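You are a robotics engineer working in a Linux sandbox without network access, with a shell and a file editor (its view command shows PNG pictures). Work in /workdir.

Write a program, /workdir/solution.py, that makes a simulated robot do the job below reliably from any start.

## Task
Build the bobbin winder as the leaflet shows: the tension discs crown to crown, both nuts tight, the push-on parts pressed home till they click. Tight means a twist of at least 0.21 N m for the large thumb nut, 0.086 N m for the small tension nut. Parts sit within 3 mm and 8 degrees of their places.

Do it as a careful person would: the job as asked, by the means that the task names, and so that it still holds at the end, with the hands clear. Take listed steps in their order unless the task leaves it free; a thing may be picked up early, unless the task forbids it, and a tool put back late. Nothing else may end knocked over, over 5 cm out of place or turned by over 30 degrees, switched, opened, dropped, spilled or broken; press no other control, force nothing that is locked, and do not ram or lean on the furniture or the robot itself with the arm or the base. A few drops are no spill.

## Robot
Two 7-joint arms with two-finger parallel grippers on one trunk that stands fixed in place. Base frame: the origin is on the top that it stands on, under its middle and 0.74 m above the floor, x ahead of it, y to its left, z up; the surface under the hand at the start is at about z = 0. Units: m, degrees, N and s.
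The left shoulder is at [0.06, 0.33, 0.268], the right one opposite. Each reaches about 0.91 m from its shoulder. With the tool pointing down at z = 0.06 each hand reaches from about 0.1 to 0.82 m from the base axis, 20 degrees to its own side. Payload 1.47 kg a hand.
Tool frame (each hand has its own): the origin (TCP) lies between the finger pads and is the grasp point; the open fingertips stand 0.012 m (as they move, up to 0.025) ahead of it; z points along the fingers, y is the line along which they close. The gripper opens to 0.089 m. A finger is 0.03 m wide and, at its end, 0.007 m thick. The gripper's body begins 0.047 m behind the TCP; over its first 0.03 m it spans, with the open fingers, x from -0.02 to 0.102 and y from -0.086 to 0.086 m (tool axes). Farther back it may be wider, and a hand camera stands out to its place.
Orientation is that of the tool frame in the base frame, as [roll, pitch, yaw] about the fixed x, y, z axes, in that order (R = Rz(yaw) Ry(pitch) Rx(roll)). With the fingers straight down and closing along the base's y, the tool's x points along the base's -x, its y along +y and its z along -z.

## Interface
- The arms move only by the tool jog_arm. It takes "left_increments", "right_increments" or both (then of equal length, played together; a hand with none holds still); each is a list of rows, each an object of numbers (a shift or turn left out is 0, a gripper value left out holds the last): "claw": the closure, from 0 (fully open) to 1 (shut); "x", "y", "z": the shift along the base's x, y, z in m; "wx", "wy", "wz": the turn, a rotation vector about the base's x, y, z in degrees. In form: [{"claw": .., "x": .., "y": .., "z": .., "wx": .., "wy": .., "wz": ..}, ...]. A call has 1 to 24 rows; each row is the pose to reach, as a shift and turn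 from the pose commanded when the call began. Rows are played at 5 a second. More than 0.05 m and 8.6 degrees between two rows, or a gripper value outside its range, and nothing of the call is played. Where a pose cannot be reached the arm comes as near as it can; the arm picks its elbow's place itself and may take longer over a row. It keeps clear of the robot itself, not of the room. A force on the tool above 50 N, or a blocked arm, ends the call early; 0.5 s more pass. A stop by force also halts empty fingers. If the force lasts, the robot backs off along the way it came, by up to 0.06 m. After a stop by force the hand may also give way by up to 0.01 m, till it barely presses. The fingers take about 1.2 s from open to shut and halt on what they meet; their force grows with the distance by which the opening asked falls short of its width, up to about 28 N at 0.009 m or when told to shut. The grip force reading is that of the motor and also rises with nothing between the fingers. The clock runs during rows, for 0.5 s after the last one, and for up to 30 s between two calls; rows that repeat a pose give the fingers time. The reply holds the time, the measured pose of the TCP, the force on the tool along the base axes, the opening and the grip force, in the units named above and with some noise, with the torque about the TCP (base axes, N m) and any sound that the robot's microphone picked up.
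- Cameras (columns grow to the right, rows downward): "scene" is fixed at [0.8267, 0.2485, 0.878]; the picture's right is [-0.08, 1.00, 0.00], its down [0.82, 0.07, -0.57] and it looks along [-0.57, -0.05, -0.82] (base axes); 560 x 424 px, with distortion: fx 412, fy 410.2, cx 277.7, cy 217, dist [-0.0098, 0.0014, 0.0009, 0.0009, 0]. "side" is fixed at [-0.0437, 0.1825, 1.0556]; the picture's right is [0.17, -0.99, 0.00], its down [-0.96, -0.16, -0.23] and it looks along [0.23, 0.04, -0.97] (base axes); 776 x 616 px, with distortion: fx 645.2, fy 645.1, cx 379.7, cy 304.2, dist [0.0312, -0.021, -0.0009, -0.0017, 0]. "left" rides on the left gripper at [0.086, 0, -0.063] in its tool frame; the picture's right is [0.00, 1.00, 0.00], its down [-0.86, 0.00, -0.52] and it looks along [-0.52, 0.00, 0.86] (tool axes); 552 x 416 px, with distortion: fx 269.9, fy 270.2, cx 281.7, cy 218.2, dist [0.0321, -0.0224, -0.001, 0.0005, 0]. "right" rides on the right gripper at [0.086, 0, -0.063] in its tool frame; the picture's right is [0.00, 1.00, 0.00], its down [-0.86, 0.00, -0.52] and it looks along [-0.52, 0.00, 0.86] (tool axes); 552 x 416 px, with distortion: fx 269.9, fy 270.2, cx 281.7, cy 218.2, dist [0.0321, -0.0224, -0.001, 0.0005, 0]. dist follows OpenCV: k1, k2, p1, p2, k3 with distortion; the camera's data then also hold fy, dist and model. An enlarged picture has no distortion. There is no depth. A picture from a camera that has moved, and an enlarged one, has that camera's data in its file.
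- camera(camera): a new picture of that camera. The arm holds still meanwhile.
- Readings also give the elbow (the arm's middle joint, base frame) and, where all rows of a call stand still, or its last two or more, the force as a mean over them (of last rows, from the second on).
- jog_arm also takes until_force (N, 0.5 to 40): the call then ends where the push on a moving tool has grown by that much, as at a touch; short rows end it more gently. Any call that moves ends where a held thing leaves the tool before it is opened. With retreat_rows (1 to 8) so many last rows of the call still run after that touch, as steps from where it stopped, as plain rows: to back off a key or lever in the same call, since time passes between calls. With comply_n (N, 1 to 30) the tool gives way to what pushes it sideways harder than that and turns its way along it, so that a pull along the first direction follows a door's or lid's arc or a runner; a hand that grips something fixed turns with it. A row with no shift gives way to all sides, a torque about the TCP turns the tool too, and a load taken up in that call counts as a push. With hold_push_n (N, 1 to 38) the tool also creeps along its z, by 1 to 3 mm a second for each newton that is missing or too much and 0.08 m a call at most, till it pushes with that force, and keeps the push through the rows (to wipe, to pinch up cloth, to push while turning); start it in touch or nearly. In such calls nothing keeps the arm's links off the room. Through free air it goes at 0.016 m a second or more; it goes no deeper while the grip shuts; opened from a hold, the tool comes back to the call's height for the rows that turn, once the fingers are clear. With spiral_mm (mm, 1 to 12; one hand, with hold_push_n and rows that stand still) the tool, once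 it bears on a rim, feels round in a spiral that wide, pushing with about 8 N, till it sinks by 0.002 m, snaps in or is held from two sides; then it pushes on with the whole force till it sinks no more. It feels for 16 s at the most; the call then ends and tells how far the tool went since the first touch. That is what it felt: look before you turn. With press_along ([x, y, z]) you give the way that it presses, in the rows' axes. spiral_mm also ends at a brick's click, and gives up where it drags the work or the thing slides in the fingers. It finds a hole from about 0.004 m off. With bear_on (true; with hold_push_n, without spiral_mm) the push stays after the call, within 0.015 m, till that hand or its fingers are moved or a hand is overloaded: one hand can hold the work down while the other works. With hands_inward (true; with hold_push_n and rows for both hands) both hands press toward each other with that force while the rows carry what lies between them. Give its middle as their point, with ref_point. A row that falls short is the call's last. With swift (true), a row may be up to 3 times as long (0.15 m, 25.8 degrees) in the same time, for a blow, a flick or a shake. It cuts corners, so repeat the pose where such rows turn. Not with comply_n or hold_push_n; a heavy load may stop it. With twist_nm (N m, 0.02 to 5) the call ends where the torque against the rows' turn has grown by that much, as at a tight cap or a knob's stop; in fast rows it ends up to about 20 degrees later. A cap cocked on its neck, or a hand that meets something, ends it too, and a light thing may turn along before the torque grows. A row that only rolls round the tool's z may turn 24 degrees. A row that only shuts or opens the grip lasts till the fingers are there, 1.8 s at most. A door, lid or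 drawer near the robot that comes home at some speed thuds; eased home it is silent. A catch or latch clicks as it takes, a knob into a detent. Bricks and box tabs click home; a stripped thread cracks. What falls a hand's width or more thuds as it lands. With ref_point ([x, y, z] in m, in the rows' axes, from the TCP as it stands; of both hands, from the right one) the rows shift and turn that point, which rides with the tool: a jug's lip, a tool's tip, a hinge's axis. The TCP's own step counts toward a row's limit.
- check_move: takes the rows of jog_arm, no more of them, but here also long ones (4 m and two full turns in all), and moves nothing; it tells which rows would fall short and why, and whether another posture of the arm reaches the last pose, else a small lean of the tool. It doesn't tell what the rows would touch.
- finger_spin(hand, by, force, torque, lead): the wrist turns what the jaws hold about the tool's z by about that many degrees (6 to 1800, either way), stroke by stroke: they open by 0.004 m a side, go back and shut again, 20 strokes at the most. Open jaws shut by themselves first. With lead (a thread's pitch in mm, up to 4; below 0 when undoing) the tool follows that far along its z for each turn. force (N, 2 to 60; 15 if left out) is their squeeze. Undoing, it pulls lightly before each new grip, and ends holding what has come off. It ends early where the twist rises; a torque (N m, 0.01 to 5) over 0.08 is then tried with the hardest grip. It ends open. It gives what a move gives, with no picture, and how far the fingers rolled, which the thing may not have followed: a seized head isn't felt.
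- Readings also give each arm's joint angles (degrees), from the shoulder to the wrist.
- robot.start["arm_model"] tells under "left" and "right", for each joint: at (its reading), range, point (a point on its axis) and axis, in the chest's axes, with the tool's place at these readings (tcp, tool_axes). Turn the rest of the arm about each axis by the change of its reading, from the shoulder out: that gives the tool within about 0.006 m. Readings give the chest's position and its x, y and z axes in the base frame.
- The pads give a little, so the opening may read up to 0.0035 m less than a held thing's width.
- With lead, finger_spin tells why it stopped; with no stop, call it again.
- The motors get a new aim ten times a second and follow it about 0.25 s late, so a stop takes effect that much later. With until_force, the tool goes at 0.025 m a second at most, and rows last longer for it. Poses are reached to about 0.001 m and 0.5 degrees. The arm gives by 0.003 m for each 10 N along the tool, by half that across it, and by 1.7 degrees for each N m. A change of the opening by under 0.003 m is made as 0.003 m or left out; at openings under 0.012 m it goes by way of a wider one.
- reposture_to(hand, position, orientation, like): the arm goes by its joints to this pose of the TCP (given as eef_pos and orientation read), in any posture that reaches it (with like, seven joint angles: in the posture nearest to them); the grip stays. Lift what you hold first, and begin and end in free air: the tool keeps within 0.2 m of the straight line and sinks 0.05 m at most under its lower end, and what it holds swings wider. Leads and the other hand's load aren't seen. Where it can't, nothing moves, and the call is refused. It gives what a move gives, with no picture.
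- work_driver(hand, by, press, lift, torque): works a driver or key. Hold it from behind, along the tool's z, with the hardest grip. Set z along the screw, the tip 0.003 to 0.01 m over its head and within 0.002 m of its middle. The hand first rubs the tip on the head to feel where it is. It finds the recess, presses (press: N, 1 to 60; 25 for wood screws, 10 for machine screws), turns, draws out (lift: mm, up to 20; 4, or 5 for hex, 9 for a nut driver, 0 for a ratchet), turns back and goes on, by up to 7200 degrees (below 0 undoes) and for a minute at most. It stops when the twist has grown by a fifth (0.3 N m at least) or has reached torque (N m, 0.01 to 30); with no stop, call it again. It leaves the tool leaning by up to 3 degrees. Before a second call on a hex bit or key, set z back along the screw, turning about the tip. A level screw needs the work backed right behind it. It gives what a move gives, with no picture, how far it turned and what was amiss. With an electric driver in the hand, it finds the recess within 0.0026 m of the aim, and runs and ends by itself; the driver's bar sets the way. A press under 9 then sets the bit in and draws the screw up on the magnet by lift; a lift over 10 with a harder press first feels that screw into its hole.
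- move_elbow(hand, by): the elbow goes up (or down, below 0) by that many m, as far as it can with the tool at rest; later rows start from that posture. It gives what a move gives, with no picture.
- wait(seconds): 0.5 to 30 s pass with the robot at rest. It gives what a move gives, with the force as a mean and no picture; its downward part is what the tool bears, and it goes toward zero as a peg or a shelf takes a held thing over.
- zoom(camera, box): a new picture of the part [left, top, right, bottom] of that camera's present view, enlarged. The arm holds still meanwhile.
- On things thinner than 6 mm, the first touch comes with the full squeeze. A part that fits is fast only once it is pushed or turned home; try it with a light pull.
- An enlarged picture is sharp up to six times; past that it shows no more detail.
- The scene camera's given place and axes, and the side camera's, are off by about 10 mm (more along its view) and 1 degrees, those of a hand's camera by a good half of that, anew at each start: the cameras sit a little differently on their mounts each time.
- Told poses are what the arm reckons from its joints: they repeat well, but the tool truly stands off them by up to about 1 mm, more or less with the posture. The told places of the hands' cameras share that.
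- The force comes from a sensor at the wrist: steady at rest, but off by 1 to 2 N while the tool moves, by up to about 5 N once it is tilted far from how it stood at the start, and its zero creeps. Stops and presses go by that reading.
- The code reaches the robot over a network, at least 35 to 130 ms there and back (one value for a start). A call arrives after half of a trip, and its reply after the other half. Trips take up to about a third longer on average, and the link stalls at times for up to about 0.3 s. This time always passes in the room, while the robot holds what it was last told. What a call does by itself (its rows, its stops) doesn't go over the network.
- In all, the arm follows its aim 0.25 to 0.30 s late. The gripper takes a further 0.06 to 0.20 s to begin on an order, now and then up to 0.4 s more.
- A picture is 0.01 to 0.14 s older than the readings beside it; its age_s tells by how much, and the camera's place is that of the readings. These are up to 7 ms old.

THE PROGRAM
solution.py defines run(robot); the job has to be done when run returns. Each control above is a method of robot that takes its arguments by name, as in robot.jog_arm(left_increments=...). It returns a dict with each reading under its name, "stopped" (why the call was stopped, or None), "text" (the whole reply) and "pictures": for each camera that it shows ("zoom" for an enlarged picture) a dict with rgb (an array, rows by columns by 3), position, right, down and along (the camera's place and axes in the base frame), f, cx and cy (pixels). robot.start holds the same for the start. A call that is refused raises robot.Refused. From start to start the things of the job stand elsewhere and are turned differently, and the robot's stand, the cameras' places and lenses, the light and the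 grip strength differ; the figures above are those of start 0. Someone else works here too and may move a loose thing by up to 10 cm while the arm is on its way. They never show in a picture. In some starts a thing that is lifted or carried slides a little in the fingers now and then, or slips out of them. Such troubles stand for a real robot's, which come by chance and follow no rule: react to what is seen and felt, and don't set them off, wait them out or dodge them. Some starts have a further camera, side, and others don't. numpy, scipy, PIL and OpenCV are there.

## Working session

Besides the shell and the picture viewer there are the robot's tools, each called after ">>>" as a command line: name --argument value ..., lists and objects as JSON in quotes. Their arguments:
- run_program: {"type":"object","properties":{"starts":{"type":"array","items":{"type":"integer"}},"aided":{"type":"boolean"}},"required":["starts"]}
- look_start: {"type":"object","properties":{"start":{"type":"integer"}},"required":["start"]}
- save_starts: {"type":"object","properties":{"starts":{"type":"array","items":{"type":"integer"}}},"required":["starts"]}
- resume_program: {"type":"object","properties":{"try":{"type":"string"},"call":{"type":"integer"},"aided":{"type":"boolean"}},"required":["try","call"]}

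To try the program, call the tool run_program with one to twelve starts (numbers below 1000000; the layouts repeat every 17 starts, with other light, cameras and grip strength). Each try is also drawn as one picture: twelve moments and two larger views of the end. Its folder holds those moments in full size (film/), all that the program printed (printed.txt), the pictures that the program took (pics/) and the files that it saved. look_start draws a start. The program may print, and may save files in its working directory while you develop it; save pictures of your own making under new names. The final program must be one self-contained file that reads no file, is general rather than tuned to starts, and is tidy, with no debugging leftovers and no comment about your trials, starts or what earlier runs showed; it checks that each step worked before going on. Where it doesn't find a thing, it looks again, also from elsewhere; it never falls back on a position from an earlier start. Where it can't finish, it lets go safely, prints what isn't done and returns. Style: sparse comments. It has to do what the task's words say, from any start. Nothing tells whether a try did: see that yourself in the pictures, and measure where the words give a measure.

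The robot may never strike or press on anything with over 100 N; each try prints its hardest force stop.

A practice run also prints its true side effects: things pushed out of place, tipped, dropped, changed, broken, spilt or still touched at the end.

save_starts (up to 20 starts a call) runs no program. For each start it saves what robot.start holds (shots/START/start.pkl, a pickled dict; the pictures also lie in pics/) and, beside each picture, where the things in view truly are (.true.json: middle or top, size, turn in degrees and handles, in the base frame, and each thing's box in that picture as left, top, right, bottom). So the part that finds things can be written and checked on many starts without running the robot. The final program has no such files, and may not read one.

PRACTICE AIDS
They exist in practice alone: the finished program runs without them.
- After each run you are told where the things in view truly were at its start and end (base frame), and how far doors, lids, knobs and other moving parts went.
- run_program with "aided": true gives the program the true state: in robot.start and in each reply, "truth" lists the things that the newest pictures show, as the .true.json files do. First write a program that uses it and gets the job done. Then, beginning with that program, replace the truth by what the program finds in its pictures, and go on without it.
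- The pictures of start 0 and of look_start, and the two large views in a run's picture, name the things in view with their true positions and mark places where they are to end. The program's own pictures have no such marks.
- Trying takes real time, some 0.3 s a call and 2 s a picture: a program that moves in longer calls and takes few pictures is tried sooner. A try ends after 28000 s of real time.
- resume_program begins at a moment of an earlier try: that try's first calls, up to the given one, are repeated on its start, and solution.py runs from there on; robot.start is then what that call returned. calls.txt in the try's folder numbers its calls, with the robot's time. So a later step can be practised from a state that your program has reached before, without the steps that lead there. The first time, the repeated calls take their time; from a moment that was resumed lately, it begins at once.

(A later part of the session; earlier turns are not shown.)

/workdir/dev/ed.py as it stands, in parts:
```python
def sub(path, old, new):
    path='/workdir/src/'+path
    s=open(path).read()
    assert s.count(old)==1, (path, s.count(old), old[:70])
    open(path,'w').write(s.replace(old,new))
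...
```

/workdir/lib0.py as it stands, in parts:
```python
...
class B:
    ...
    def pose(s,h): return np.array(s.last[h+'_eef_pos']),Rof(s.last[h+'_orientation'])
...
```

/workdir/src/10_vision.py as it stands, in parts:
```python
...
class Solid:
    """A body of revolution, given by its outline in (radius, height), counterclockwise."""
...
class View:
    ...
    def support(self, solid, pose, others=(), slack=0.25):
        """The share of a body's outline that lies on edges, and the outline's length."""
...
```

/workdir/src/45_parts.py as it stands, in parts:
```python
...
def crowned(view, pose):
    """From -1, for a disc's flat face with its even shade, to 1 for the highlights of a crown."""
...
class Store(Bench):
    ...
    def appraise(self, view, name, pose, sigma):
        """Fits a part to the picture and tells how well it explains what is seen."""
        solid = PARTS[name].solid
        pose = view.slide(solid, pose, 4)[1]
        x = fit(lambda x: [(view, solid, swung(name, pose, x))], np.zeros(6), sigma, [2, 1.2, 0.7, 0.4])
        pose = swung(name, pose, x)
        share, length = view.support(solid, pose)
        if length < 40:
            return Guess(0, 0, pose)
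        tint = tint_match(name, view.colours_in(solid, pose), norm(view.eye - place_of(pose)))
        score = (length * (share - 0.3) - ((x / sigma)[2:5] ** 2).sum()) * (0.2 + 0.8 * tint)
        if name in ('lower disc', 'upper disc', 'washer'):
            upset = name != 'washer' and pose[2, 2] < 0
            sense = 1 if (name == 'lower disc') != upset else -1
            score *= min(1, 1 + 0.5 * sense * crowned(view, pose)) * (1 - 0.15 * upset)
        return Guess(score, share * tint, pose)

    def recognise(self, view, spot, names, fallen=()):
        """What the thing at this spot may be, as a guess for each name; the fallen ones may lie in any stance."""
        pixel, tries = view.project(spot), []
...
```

```bash
cd /workdir; ls tries 2>/dev/null | tail -5; ls dev
```

```text
armfit.py
ba.py
ba0.pkl
ba2.pkl
ba2.py
cmpthin.py
data
easestats.py
ed.py
evthin.py
fitk.py
load.py
mast.py
meas.py
mkdata.py
mkthin.py
parts_meas.py
plates.pkl
rec0.pkl
rec1.pkl
rect.py
resume0.py
rv.py
sec.sh
show.py
show_scan.py
sol_024.py
sol_cur.py
summ.py
t1.py
t_arm.py
t_arm2.py
t_bd.py
t_board.py
t_board2.py
t_c.py
t_c2.py
t_cal.py
t_cal2.py
t_chk.py
t_conf.py
t_crops.py
t_disc.py
t_down.py
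t_drop.py
t_f.py
t_flip.py
t_g2.py
t_gap.py
t_gp.py
t_grip.py
t_home.py
t_home2.py
t_k.py
t_lay.py
t_mask.py
t_n.py
t_nb.py
t_park.py
t_pin.py
t_pin2.py
t_plan.py
t_plan2.py
t_plate.py
t_rec.py
t_rec2.py
t_ring.py
t_s.py
t_seeds.py
t_slab.py
t_stage.py
t_tint.py
t_tip.py
t_tip2.py
t_tip3.py
t_tmp.py
t_w.py
t_x.py
trace.py
x_cfg.py
x_drag.py
x_drop.py
x_e1.py
x_e2.py
x_e3.py
x_grip.py
x_job.py
x_lean.py
x_nudge.py
x_pinch.py
x_pose.py
x_roll.py
x_survey.py
x_thin.py
```

```bash
cd /workdir; cat src/30_kit.py; sed -n 1,130p src/45_parts.py
```

```text
# ---------------------------------------------------------------- the kit

TOP = 12  # height of the plate and of the peg board
PLATE, BOARD = Slab(268.6, 122.6, TOP), Slab(159.6, 159.6, TOP)
PEG_PITCH, PEG_RADIUS, PEG_SHOULDER = 55, 6.5, 20
LEAFLET_WIDTH, LEAFLET_HEIGHT, LEAFLET_SLOPE = 420, 310, 60
SITES = {'axle': (-70, 0), 'pin': (-0.6, 0), 'post': (52, -32), 'guide hole': (52, 35), 'spool hole': (105, 12)}
CRANK_RADIUS, CRANK_FOOT = 42, 9.2


def ring(bore, radius, height, inner, outer):
    return Solid([(bore, inner), (bore + inner, 0), (radius - outer, 0), (radius, outer), (radius, height - outer),
                  (radius - outer, height), (bore + inner, height), (bore, height - inner)])


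def stud(collar, shoulder, radius, height, chamfer):
    return Solid([(0, 0), (collar, 0), (collar, shoulder - 0.5), (collar - 0.5, shoulder), (radius, shoulder),
                  (radius, height - chamfer), (radius - chamfer, height), (0, height)])


def upside_down(solid):
    return Solid((solid.outline * [1, -1] + [0, solid.height])[::-1])


HOLE = Solid([(0, 0), (3.45, 0), (3.45, 0.02), (0, 0.02)])
SCREW = Solid([(0, 0), (4.5, 0), (4.5, 1), (3.7, 2), (0, 2)])
CRANK_PIN = Solid([(0, 0), (3, 0), (3, 15.4), (2, 16.4), (0, 16.4)])
FIXTURES = {'axle': stud(12, 6, 4, 44, 1.5), 'pin': stud(8, 4, 3, 17.5, 1), 'post': stud(7.5, 12, 3, 46, 1.3),
            'guide hole': HOLE, 'spool hole': HOLE}
SCREWS = [(u, v, 0) for u in (-124.2, 124.2) for v in (-51.1, 51.1)]
DISC = Solid([(3.33, 0), (13, 0), (13, 1.5), (10, 2.63), (7, 3.45), (3.33, 4)])

BUSH = ring(4.25, 8, 24.3, 1, 1)
SPINDLE = Solid([(0, 0), (12.1, 0), (12.5, 0.4), (12.5, 1.4), (12, 1.9), (9, 1.9), (9, 20.9), (8, 21.9), (2.9, 21.9),
                 (2.9, 34.9), (1.9, 35.9), (0, 35.9)])
BOBBIN = Solid([(3.1, 0), (10.2, 0), (10.2, 1.2), (4.8, 1.2), (4.8, 10.3), (10.2, 10.3), (10.2, 11.5), (3.5, 11.5),
                (3.1, 11.1)])
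WHEEL = Solid([(8.26, 1), (9.26, 0), (53.5, 0), (55, 1.5), (55, 7.7), (53.5, 9.2), (50.8, 9.2), (50.75, 9.15),
               (49.6, 9.15), (49.55, 9.2), (16, 9.2), (16, 21.6), (15.4, 22.2), (8.76, 22.2), (8.26, 21.7)])
THUMB_NUT = Solid([(4.3, 0), (9, 0), (9, 3), (14, 3), (14, 14.5), (13.5, 15), (4.9, 15), (4.3, 14.4)])
KNOB = Solid([(0, 0), (8.2, 0), (9, 0.8), (9, 17.5), (10.5, 23), (10.5, 30), (9.7, 32.4), (7.5, 34), (0, 34)])
GUIDE_POST = Solid([(0, 0), (2, 0), (3, 1), (3, 8), (7, 8), (7, 24), (4.2, 27), (4.2, 29), (7, 32), (7, 39.5),
                    (6.2, 41), (4.5, 42), (0, 42)])
SPOOL_PIN = Solid([(0, 0), (2, 0), (3, 1), (3, 8), (9, 8), (9, 15.2), (8.2, 16), (3.25, 16), (3.25, 85), (2.25, 86),
                   (0, 86)])
PIN_TIP = Solid([(0, 85), (3.25, 85), (2.25, 86), (0, 86)])
SPOOL = Solid([(3.7, 0), (13.5, 0), (13.5, 4.1), (10.5, 4.1), (12.5, 8), (12.5, 47.5), (10.5, 51.4), (13.5, 51.4),
               (13.5, 55.5), (3.7, 55.5)])
STOPPER = Solid([(3.2, 0), (14, 0), (14, 2.3), (13.5, 2.8), (8, 2.8), (8, 12.3), (7.3, 13), (4, 13), (3.2, 12.2)])

# The jaws take a part by a width at a height, their tips that much deeper.
Hold = namedtuple('Hold', 'width height depth')

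# The parts in the leaflet's order. Each slides a way along its host, till its foot is seat above the host's foot.
Part = namedtuple('Part', 'solid tint holds host way seat')
PARTS = {
    'bush': Part(BUSH, 'brass', [Hold(16, 17, 8)], 'axle', 38, 6),
    'spindle': Part(SPINDLE, 'steel', [Hold(18, 17, 10)], 'pin', 13.5, 4),
    'tyre': Part(ring(9.17, 14, 8, 1, 1.6), 'black', [Hold(28, 4, 3)], 'spindle', 19.9, 2),
    'bobbin': Part(BOBBIN, 'steel', [Hold(20.4, 6, 6)], 'spindle', 13.9, 22),
    'wheel': Part(WHEEL, 'red', [Hold(32, 17, 5.5)], 'axle', 23.9, 6.4),
    'washer': Part(ring(4.34, 12.5, 2.4, 0.6, 0.5), 'steel', [Hold(25, 1.2, 4)], 'axle', 13.7, 30.3),
    'large nut': Part(THUMB_NUT, 'brass', [Hold(28, 9, 5)], 'axle', 11.3, 32.7),
    'knob': Part(KNOB, 'wood', [Hold(21, 26, 8)], 'crank pin', 16.4, 0),
    'lower disc': Part(DISC, 'steel', [Hold(26, 0.8, 4)], 'post', 34, 12),
    'upper disc': Part(upside_down(DISC), 'steel', [Hold(26, 3.2, 4)], 'post', 30, 16),
    'spring': Part(ring(4.8, 6.3, 14.2, 0.5, 0.5), 'black', [Hold(12.6, 9, 6)], 'post', 26, 20),
    'small nut': Part(ring(3.3, 10.4, 12, 0.6, 0.5), 'black', [Hold(20.8, 7, 4.5)], 'post', 12, 34),
    'guide post': Part(GUIDE_POST, 'white', [Hold(14, 35, 16), Hold(14, 18, 16)], 'guide hole', 8, -8),
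    'spool pin': Part(SPOOL_PIN, 'steel', [Hold(6.5, 44, 16)], 'spool hole', 8, -8),
    'felt': Part(ring(3.9, 16, 4, 0.7, 0.5), 'red', [Hold(32, 2, 4)], 'spool pin', 70, 16),
    'spool': Part(SPOOL, 'green', [Hold(27, 52, 12)], 'spool pin', 66, 20),
    'stopper': Part(STOPPER, 'blue', [Hold(16, 9, 4.5), Hold(28, 1.4, 4)], 'spool pin', 10.5, 75.5)}
REVERSIBLE = ('bush', 'tyre', 'bobbin', 'washer', 'spring', 'small nut', 'felt', 'spool')
SNUG = ('bush', 'spindle', 'bobbin', 'wheel')
PUSH_ON = ('tyre', 'knob', 'guide post', 'spool pin', 'stopper')
NUTS = {'large nut': (1.25, 0.21), 'small nut': (1.0, 0.086)}  # pitch and least twist in N m

# Ranges of log(red / green), log(blue / green) and log(green).
TINTS = {'brass': ((0, 0.9), (-4, -0.6), (0, 9)), 'wood': ((0.2, 0.6), (-0.85, -0.35), (3.6, 9)),
         'red': ((0.55, 4), (-0.6, 0.3), (0, 9)), 'green': ((-4, -0.2), (-0.5, 0.2), (0, 9)),
         'blue': ((-4, 0), (0.25, 4), (0, 9)), 'black': ((-0.3, 0.35), (-0.35, 0.25), (0, 3.9)),
         'steel': ((-0.2, 0.4), (-0.35, 0.2), (3.5, 9)), 'white': ((-0.2, 0.3), (-0.3, 0.2), (3.8, 9))}


def tint_match(name, colours, distance):
    """From 0 to 1, how well colours suit a part; steel mirrors any colour, so from close by its outline has to do."""
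    tint, light = PARTS[name].tint, np.log(colours.reshape(-1, 3) + 10)
    hues, (low, high) = np.c_[light[:, ::2] - light[:, 1:2], light[:, 1]], np.transpose(TINTS[tint])
    share = ((hues > low) & (hues < high)).all(1).sum() / max(len(hues), 1)
    return np.clip(4 * share, 0.8 * (tint == 'steel' and distance < 230), 1)


def on_plate(plate, site, height=0):
    return plate @ frame((*SITES[site], height))


def plate_bodies(plate):
    return ([(solid, on_plate(plate, site)) for site, solid in FIXTURES.items()]
            + [(SCREW, plate @ frame(at)) for at in SCREWS])


def blocks_of(solid, pose):
    """Upright cylinders that fill a body."""
    levels = np.unique(solid.outline[:, 1])
    radii = [np.flatnonzero(solid.mask[int((a + b) / 2 / solid.GRAIN) + 4]).max(initial=0) * solid.GRAIN + 0.3
             for a, b in zip(levels, levels[1:])]
    runs = []
    for low, high, radius in zip(levels, levels[1:], radii):
        if runs and abs(radius - runs[-1][2]) < 2.5:
            runs[-1] = (runs[-1][0], high, max(radius, runs[-1][2]))
        else:
            runs.append((low, high, radius))
    return [cylinder(pose @ frame(low * Z), radius, high - low) for low, high, radius in runs]


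def crank_of(wheel):
    return wheel @ frame((CRANK_RADIUS, 0, CRANK_FOOT))


def bodies_of(name, pose):
    return [(PARTS[name].solid, pose)] + [(CRANK_PIN, crank_of(pose))] * (name == 'wheel')


def skin_of(solid):
    """Small spheres over the outside of a body."""
    return np.array([(r * np.cos(angle), r * np.sin(angle), z, 1) for r, z in solid.outline
                     for angle in np.linspace(0, 2 * np.pi, int(np.clip(r, 8, 24)), False)])


Guess = namedtuple('Guess', 'score share pose')
LYING = ('knob', 'guide post', 'spring')
SURE = 30


def best(guesses):
    return max(guesses.values(), key=lambda guess: guess.score)


def where(guesses):
    name = max(guesses, key=lambda name: guesses[name].score)
    return middle_of(name, guesses[name].pose)


def middle_of(name, pose):
    return apply(pose, PARTS[name].solid.middle)


def size_of(name):
    return max(2 * PARTS[name].solid.radius, PARTS[name].solid.height)


def swung(name, pose, x):
    """A part's pose, moved by x[:3] and turned about its middle by x[3:]."""
    middle = PARTS[name].solid.middle
    return shifted(pose @ frame(middle), x) @ frame(-middle)


def standing(solid, tilt, spot):
    """Poses of a body tilted like this, with its middle over a spot and its lowest point on the bench."""
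    pose = frame(turn=tilt * Y) @ frame(-solid.middle)
    pose = raised(pose, -apply(pose, solid.outline @ [X, Z])[:, 2].min())
    return [frame(spot, yaw * Z) @ pose for yaw in YAWS[::3][:None if tilt > 1 else 1]]


def tipping(solid):
    """The tilt below which a body no longer falls back onto its head."""
    tilts = range(round(tilt_of(solid.stances[-2])), 180)
    return max(tilts, key=lambda tilt: apply(standing(solid, tilt, Z)[0], solid.middle)[2])


def likelihood(solid, pose):
    """A round face looks alike at two tilts, so one at which the body can rest is to be preferred."""
    return 1 if any(abs(tilt_of(stance) - tilt_of(pose)) < 2 for stance in solid.stances) else 0.82


def crowned(view, pose):
    """From -1, for a disc's flat face with its even shade, to 1 for the highlights of a crown."""
    angles = np.radians(np.arange(0, 360, 10))
    rings = np.multiply.outer([6, 8.5, 11], np.c_[np.cos(angles), np.sin(angles), 0 * angles]) + 3 * Z
    light = np.log(view.sample(view.project(apply(pose, rings))) + 10)
    unrest = np.median(norm(light - np.roll(light, 3, 1))) * np.median(norm(light[0] - light[2]))
    return np.clip(np.log(unrest / 0.085 + 1e-6), -1, 1)


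def find_on_crank(view, wheel, solid, lifts=(0,)):
    """How clearly a body shows at the crank's place on the wheel, and the wheel's pose that puts the crank there."""
    def turned(x):
        return wheel @ frame(turn=x[0] * Z) @ frame(x[1] * X)

    def body(x):
        return solid, crank_of(turned(x)) @ frame(x[2] * Z)

    others = [(WHEEL, wheel)]
    rough = sorted(((angle, 0, lift) for angle in np.arange(-180, 180, 1.5) for lift in lifts),
                   key=lambda x: -np.prod(view.support(*body(x), others, 0.9)))
    fine = [fit(lambda x: [(view, *body(x))], x, [2, 0.7, 0.3 * len(lifts)], [1.5, 1, 0.6], others) for x in rough[:6]]
    x = max(fine, key=lambda x: view.support(*body(x), others, 0.35)[0])
    #L log('   crank', solid is KNOB, x, view.support(*body(x), others, 0.35))
    share, length = view.support(*body(x), others, 0.35)
    return (share - 0.35) * length, turned(x)


class Store(Bench):
    """Keeps track of the loose parts."""

    def __init__(self, robot):
        super().__init__(robot)
        self.sightings, self.loose, self.built, self.origins = [], {}, {}, {}

    def pose_of(self, name):
        return self.plate @ self.built[name] if name in self.built else self.loose.get(name, (None,))[-1]

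    def sure_of(self, name):
        return name in self.loose and self.loose[name].score > SURE

    def known(self):
        return [name for name in PARTS if name in self.built or self.sure_of(name)]

    def unbuilt(self):
        return [name for name in PARTS if name not in self.built and all(hand.held != name for hand in self.hands)]

    def support_under(self, point):
        """What a thing at this place rests on, and how high that is."""
        if 'wheel' in self.known() and 17 < norm((point - place_of(self.pose_of('wheel')))[:2]) < WHEEL.radius:
            return 'wheel', self.pose_of('wheel')[2, 3] + CRANK_FOOT
        for name, slab, pose in (('plate', PLATE, self.plate), ('board', BOARD, self.board)):
            if pose is not None and (abs(apply(inverse(pose), point)) < slab.half)[:2].all():
                return name, TOP
        return 'bench', 0

    def spots(self, view):
        """Places on the bench at which the picture shows something."""
        spots = []
        for pixel in round_spots(view, 7 * view.scale_at(view.on_level(view.size / 2, 0))):
            levels = [self.support_under(view.on_level(pixel, z + 8))[1] for z in (27, 11, 0)]
            spots.append(view.on_level(pixel, 8 + next(level for level, z in zip(levels, (25, 8, 0)) if level >= z)))
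        spots = np.reshape(spots, (-1, 3))
        return spots[self.in_view(view, spots) & self.on_bench(spots)]

    def stances(self, name, spot, any_stance):
        """Poses in which a part may rest near this spot, and how far it may be off them."""
        solid, (support, level) = PARTS[name].solid, self.support_under(spot)
        on_board, poses = support == 'board', []
        may_be_upset = any_stance and name not in REVERSIBLE and ('disc' not in name or name in self.last_seen)
        for pose in solid.stances:
            if pose[2, 2] > 0.99 or (pose[2, 2] < -0.99 and may_be_upset):
                poses.append(pose)
            elif abs(pose[2, 2]) < 0.99 and (any_stance or name in LYING):
                poses += [frame(turn=yaw * Z) @ pose for yaw in range(0, 360, 12 if solid.height > 30 else 20)]
        if on_board:
            poses.append(frame((-12 if name == 'spool pin' else 4) * Z))
        loose = on_board or any_stance
        if loose and solid.height < solid.radius:
            poses += [pose for tilt in ((8, 16, 26) if name == 'wheel' else [22]) for pose in standing(solid, tilt, -Z)]
        sigma = [3, 3, 3, 6, 6, 10] if loose else [3, 3, 0.4, 1, 1, 10]
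        return [raised(pose, level + 4 * on_board) for pose in poses], sigma
```

```bash
cd /workdir; cat > /tmp/e.py <<'EOF'
from ed import *
sub('30_kit.py', """PIN_TIP = Solid([(0, 85), (3.25, 85), (2.25, 86), (0, 86)])
""", """PIN_TIP = Solid([(0, 85), (3.25, 85), (2.25, 86), (0, 86)])
PIN_COLLAR = Solid([(0, 0), (2, 0), (3, 1), (3, 8), (9, 8), (9, 15.2), (8.2, 16), (0, 16)])
""")
sub('45_parts.py', """            score *= min(1, 1 + 0.5 * sense * crowned(view, pose)) * (1 - 0.15 * upset)
""", """            score *= min(1, 1 + 0.5 * sense * crowned(view, pose)) * (1 - 0.15 * upset)
        if name == 'spool pin' and abs(pose[2, 2]) < 0.5:  # any straight edge passes for its shaft
            collar_share, collar_length = view.support(PIN_COLLAR, pose, slack=0.5)
            score *= np.clip(4 * collar_share * min(1, collar_length / 50) - 0.8, 0, 1)
""")
EOF
cat dev/ed.py; grep -n "def support" -A14 src/10_vision.py; cd dev; PYTHONPATH=. python3 /tmp/e.py; cd ..; ./build.sh dev/trace.py; cat dev/x_drop.py
```

```text
def sub(path, old, new):
    path='/workdir/src/'+path
    s=open(path).read()
    assert s.count(old)==1, (path, s.count(old), old[:70])
    open(path,'w').write(s.replace(old,new))
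def between(path, a, b, new):
    path='/workdir/src/'+path
    s=open(path).read()
    assert s.count(a)==1, (path, s.count(a), a)
    i=s.index(a); k=s.index(b,i+1) if b else len(s)
    open(path,'w').write(s[:i]+new+s[k:])
197:    def support(self, solid, pose, others=(), slack=0.25):
198-        """The share of a body's outline that lies on edges, and the outline's length."""
199-        _, pixels, normals, weights = self.outline(solid, pose, others)
200-        if len(pixels) < 8:
201-            return 0.0, 0.0
202-        reach = max(1.2, slack * self.scale_at(place_of(pose)))
203-        offsets, clear = self.edge_offsets(pixels, normals, np.ceil(2 * reach))
204-        return float((weights * clear) @ (abs(offsets) < reach) / weights.sum()), float(weights.sum())
205-
206-    def edge_maps(self):
207-        """For eight directions, how clearly each pixel of a coarse copy lies on an edge."""
208-        if self.maps is None:
209-            shrink = min(1, 2.2 / self.scale_at(self.on_level(self.size / 2, 10)))
210-            small = cv2.GaussianBlur(cv2.resize(self.rgb, None, None, shrink, shrink, cv2.INTER_AREA), (0, 0), 0.7)
211-            dx, dy = (cv2.Sobel(np.log(small + 20), -1, *order, scale=1 / 8) for order in ((1, 0), (0, 1)))
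2353 solution.py


# ======== dev: lets parts fall on purpose, to practise the recovery
DROP = dict(rng=None, todo=None, since=0)
CHANCE = {n: 0.3 for n in PARTS}
CHANCE.update({'large nut': 0.7, 'lower disc': 0.7, 'upper disc': 0.7, 'stopper': 0.6, 'knob': 0.5, 'wheel': 0.15, 'guide post': 0.4, 'spool pin': 0.4})
_carry0 = Job.carry
def _carry(self, hand, name):
    if DROP['rng'] is None:
        DROP['rng'] = np.random.default_rng(int(1e3 * abs(self.plate[0, 3])) + 1)
        DROP['todo'] = {n for n in PARTS if DROP['rng'].uniform() < CHANCE[n]}
    rng = DROP['rng']
    if name in DROP['todo']:
        DROP['todo'].discard(name)
        here, there = place_of(hand.pose), place_of(self.plate @ self.home(name))
        share = rng.uniform(0, 0.85) * (rng.uniform() < 0.7)
        at = here + share * (there - here) * [1, 1, 0]
        turn = rng.uniform(25, 60) * (rng.uniform() < 0.5 and name != 'wheel')
        poses = [moved(frame(turn=yaw * Z) @ moved(hand.aim, -place_of(hand.aim)) @ frame(turn=s * turn * Y), at + dz * Z) for yaw in YAWS for s in (1, -1) for dz in (0, 25, 50)]
        costs = [dz / 10 for yaw in YAWS for s in (1, -1) for dz in (0, 25, 50)]
        self.reach(self.options(hand, poses, hand.width, costs=costs, held=(name,)))
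        way = 20 * unit((there - here) * [1, 1, 0]) * (share > 0)
        width = hand.width
        log('DROP', name, place_of(hand.pose @ hand.grip), 'turn %.0f' % turn)
        builtins.print('DROP', name, round(TR['t']))
        self.last_seen[name] = place_of(hand.pose @ hand.grip); hand.empty()
        self.jog(hand, moved(hand.aim, way), width + 7, step=5)
        raise Trouble(f'the {name} was dropped')
    return _carry0(self, hand, name)
Job.carry = _carry
_build0 = Job.build
def _build(self, name):
    DROP['since'], DROP['cpu'] = TR['t'], time.process_time()
    try:
        _build0(self, name)
    except Impasse as e:
        print('GAVE UP', name, e)
        DROP['since'], DROP['cpu'] = TR['t'], time.process_time()
        if self.busy.held:
            self.withdraw(self.busy); self.set_down(self.busy)
        if name in ('bush', 'spindle', 'wheel', 'spool pin'): raise
Job.build = _build
_fetch0 = Job.pick
def _pick(self, name, goal):
    if TR['t'] - DROP['since'] > 1100 or time.process_time() - DROP.get('cpu', 1e9) > 1500: raise Impasse('time cap')
    return _fetch0(self, name, goal)
Job.pick = _pick
```

>>> run_program --starts '[75,92]'

```text
start 75: the program ran to its end; ended at 1362 s after 895 calls; force stops 0; side effects: none; picture: runs/054_start75/film.png
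truly, at the start (base frame, m): axle bush middle [0.403, 0.252, 0.012], turned -151.0 degrees; drive wheel middle [0.463, 0.122, 0.013], turned -131.0 degrees; flat washer middle [0.099, -0.014, 0.021], turned -135.0 degrees; bobbin spindle middle [0.529, 0.236, 0.018], turned -18.0 degrees; steel bobbin middle [0.253, 0.343, 0.006], turned 60.0 degrees; tension disc middle [0.06, -0.053, 0.022], turned -135.0 degrees; tension disc middle [0.021, -0.092, 0.022], turned -135.0 degrees; tension spring middle [0.104, -0.115, 0.019], turned -135.0 degrees; felt pad middle [0.138, -0.053, 0.022], turned -135.0 degrees; mint thread spool middle [0.36, 0.02, 0.028], turned -54.0 degrees; large thumb nut middle [0.173, 0.192, 0.008], turned -120.0 degrees; crank knob middle [0.32, 0.408, 0.01], turned -179.0 degrees; rubber tyre middle [0.06, -0.131, 0.024], turned -135.0 degrees; small tension nut middle [0.249, 0.28, 0.006], turned 141.0 degrees; guide post middle [0.017, 0.124, 0.007], turned -21.0 degrees; spool pin middle [0.177, -0.092, 0.047], turned -135.0 degrees
truly, at the end (base frame, m): axle bush middle [0.307, 0.145, 0.03], turned 166.0 degrees; drive wheel middle [0.307, 0.145, 0.031], turned -133.0 degrees; flat washer middle [0.308, 0.145, 0.043], turned -124.0 degrees; bobbin spindle middle [0.259, 0.096, 0.034], turned -34.0 degrees; steel bobbin middle [0.259, 0.095, 0.044], turned 43.0 degrees; tension disc middle [0.199, 0.081, 0.026], turned -131.0 degrees; tension disc middle [0.199, 0.081, 0.03], turned -132.0 degrees; tension spring middle [0.199, 0.082, 0.039], turned -93.0 degrees; felt pad middle [0.193, 0.013, 0.022], turned -159.0 degrees; mint thread spool middle [0.192, 0.012, 0.052], turned -49.0 degrees; large thumb nut middle [0.308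, 0.145, 0.052], turned -160.0 degrees; crank knob middle [0.278, 0.114, 0.044], turned 48.0 degrees; rubber tyre middle [0.259, 0.096, 0.022], turned -122.0 degrees; small tension nut middle [0.199, 0.081, 0.052], turned -151.0 degrees; guide post middle [0.246, 0.034, 0.025], turned 146.0 degrees; spool pin middle [0.192, 0.013, 0.047], turned -119.0 degrees
MISHAP 177.0 the spindle slipped out of the fingers
MISHAP 336.0 the arm met something
MISHAP 359.4 the fingers missed the bobbin
MISHAP 932.6 the small nut slipped out of the fingers
The bobbin winder is built.
t 1361.8 cpu 140

start 92: the program ran to its end; ended at 1322 s after 856 calls; force stops 0; side effects: none; picture: runs/054_start92/film.png
truly, at the start (base frame, m): axle bush middle [0.403, 0.252, 0.012], turned -151.0 degrees; drive wheel middle [0.463, 0.122, 0.013], turned -131.0 degrees; flat washer middle [0.099, -0.014, 0.021], turned -135.0 degrees; bobbin spindle middle [0.529, 0.236, 0.018], turned -18.0 degrees; steel bobbin middle [0.253, 0.343, 0.006], turned 60.0 degrees; tension disc middle [0.06, -0.053, 0.022], turned -135.0 degrees; tension disc middle [0.021, -0.092, 0.022], turned -135.0 degrees; tension spring middle [0.104, -0.115, 0.019], turned -135.0 degrees; felt pad middle [0.138, -0.053, 0.022], turned -135.0 degrees; mint thread spool middle [0.36, 0.02, 0.028], turned -54.0 degrees; large thumb nut middle [0.173, 0.192, 0.008], turned -120.0 degrees; crank knob middle [0.32, 0.408, 0.01], turned -179.0 degrees; rubber tyre middle [0.06, -0.131, 0.024], turned -135.0 degrees; small tension nut middle [0.249, 0.28, 0.006], turned 141.0 degrees; guide post middle [0.017, 0.124, 0.007], turned -21.0 degrees; spool pin middle [0.177, -0.092, 0.047], turned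 -135.0 degrees
truly, at the end (base frame, m): axle bush middle [0.307, 0.145, 0.03], turned 163.0 degrees; drive wheel middle [0.308, 0.145, 0.031], turned -136.0 degrees; flat washer middle [0.308, 0.145, 0.043], turned 150.0 degrees; bobbin spindle middle [0.259, 0.096, 0.034], turned -80.0 degrees; steel bobbin middle [0.258, 0.095, 0.044], turned 8.0 degrees; tension disc middle [0.199, 0.082, 0.026], turned -129.0 degrees; tension disc middle [0.199, 0.081, 0.03], turned -142.0 degrees; tension spring middle [0.198, 0.081, 0.039], turned -90.0 degrees; felt pad middle [0.192, 0.013, 0.022], turned -142.0 degrees; mint thread spool middle [0.192, 0.013, 0.052], turned -31.0 degrees; large thumb nut middle [0.308, 0.145, 0.052], turned -112.0 degrees; crank knob middle [0.277, 0.115, 0.044], turned 51.0 degrees; rubber tyre middle [0.259, 0.096, 0.022], turned -137.0 degrees; small tension nut middle [0.199, 0.081, 0.052], turned 134.0 degrees; guide post middle [0.246, 0.034, 0.025], turned 136.0 degrees; spool pin middle [0.192, 0.013, 0.047], turned -156.0 degrees
MISHAP 446.8 the fingers missed the large nut
The bobbin winder is built.
t 1322.0 cpu 116
```

```bash
cd /workdir; python3 dev/summ.py 054; cat dev/summ.py; head -30 runs/054_start92/calls.txt; ls runs/054_start92
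```

```text
75 tyre:E0P1 knob:E0P1 guide p:E1 spool p:E1 stopper:E1 | {'large nut': [(0.46, 0.4)], 'small nut': [(0.13, 1.8)]} | {'large nut': (-1.6, 0.9, 0.83)} | tilt 1.9 bare 6.65 capped 57.84 angle 2.2 | []
92 tyre:E0P1 knob:E1 guide p:E1 spool p:E1 stopper:E1 | {'large nut': [(0.36, -1.8)], 'small nut': [(0.13, 0.6)]} | {'large nut': (-1.6, 1.6, 0.78)} | tilt 2.2 bare 3.80 capped 51.33 angle -0.6 | ['press wheel 1.45']
import sys,re,glob
for d in sorted(glob.glob(f'/workdir/runs/{int(sys.argv[1]):03d}_*')):
    if len(sys.argv)>2 and d.split('start')[-1] not in sys.argv[2:]: continue
    snaps={}; tw={}; last={}; part=None; misc=[]; maxf=0; wheel=''
    for l in open(d+'/log.txt'):
        if l.startswith('====='): part=re.match(r'===== ([a-z ]+) ',l)[1]
        m=re.match(r'(EASED|PRESSED) ([a-z ]+) h (\S+).*snaps (\d+)',l)
        if m and m[2] in ('tyre','knob','guide post','spool pin','stopper'): snaps.setdefault(m[2],[]).append(m[1][0]+m[4])
        elif m and m[1]=='PRESSED': misc.append('press '+m[2]+' '+m[3])
        m=re.match(r'TWISTS ([a-z ]+) \[(.*)\] over seat (\S+)',l)
        if m: tw.setdefault(m[1],[]).append((max(map(float,m[2].split())),float(m[3])))
        m=re.match(r'CHECK ([a-z ]+) \[(.*)\] (\S+)',l)
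        if m: last[m[1]]=(list(map(float,m[2].split())),float(m[3]))
        if l.startswith('REARRANGE'): misc.append(' '.join(l.split()[:3]))
        if l.startswith('WHEEL'): wheel=l[l.index('tilt'):].strip()
        if 'heard' in l and re.search(r'thud|crack|clatter',l): misc.append(part+':'+re.search(r'heard[^/]*',l)[0].strip())
    odd={n:(round(x[2],1),round((x[3]**2+x[4]**2)**.5,1),s) for n,(x,s) in last.items() if abs(x[2])>1.2 or (x[3]**2+x[4]**2)**.5>4}
    print(d.split('start')[-1],' '.join(f"{n[:7]}:{''.join(v)}" for n,v in snaps.items()),'|',tw,'|',odd,'|',wheel,'|',misc)
1 1.4 s jog_arm
2 2.7 s jog_arm
3 2.8 s camera
4 2.9 s camera
5 2.9 s camera
6 3.0 s camera
7 8.5 s reposture_to
8 10.3 s reposture_to
9 13.9 s reposture_to
10 15.0 s wait
11 15.1 s zoom
12 19.4 s reposture_to
13 20.4 s wait
14 20.5 s zoom
15 22.5 s reposture_to
16 23.5 s wait
17 23.6 s zoom
18 26.5 s reposture_to
19 27.6 s wait
20 27.7 s zoom
21 31.0 s reposture_to
22 32.1 s wait
23 32.2 s zoom
24 34.2 s reposture_to
25 35.3 s wait
26 35.4 s zoom
27 38.3 s reposture_to
28 39.4 s wait
29 39.4 s zoom
30 42.7 s reposture_to
calls.txt
film
film.png
log.txt
out.pkl
pics
printed.txt
solution.py
```

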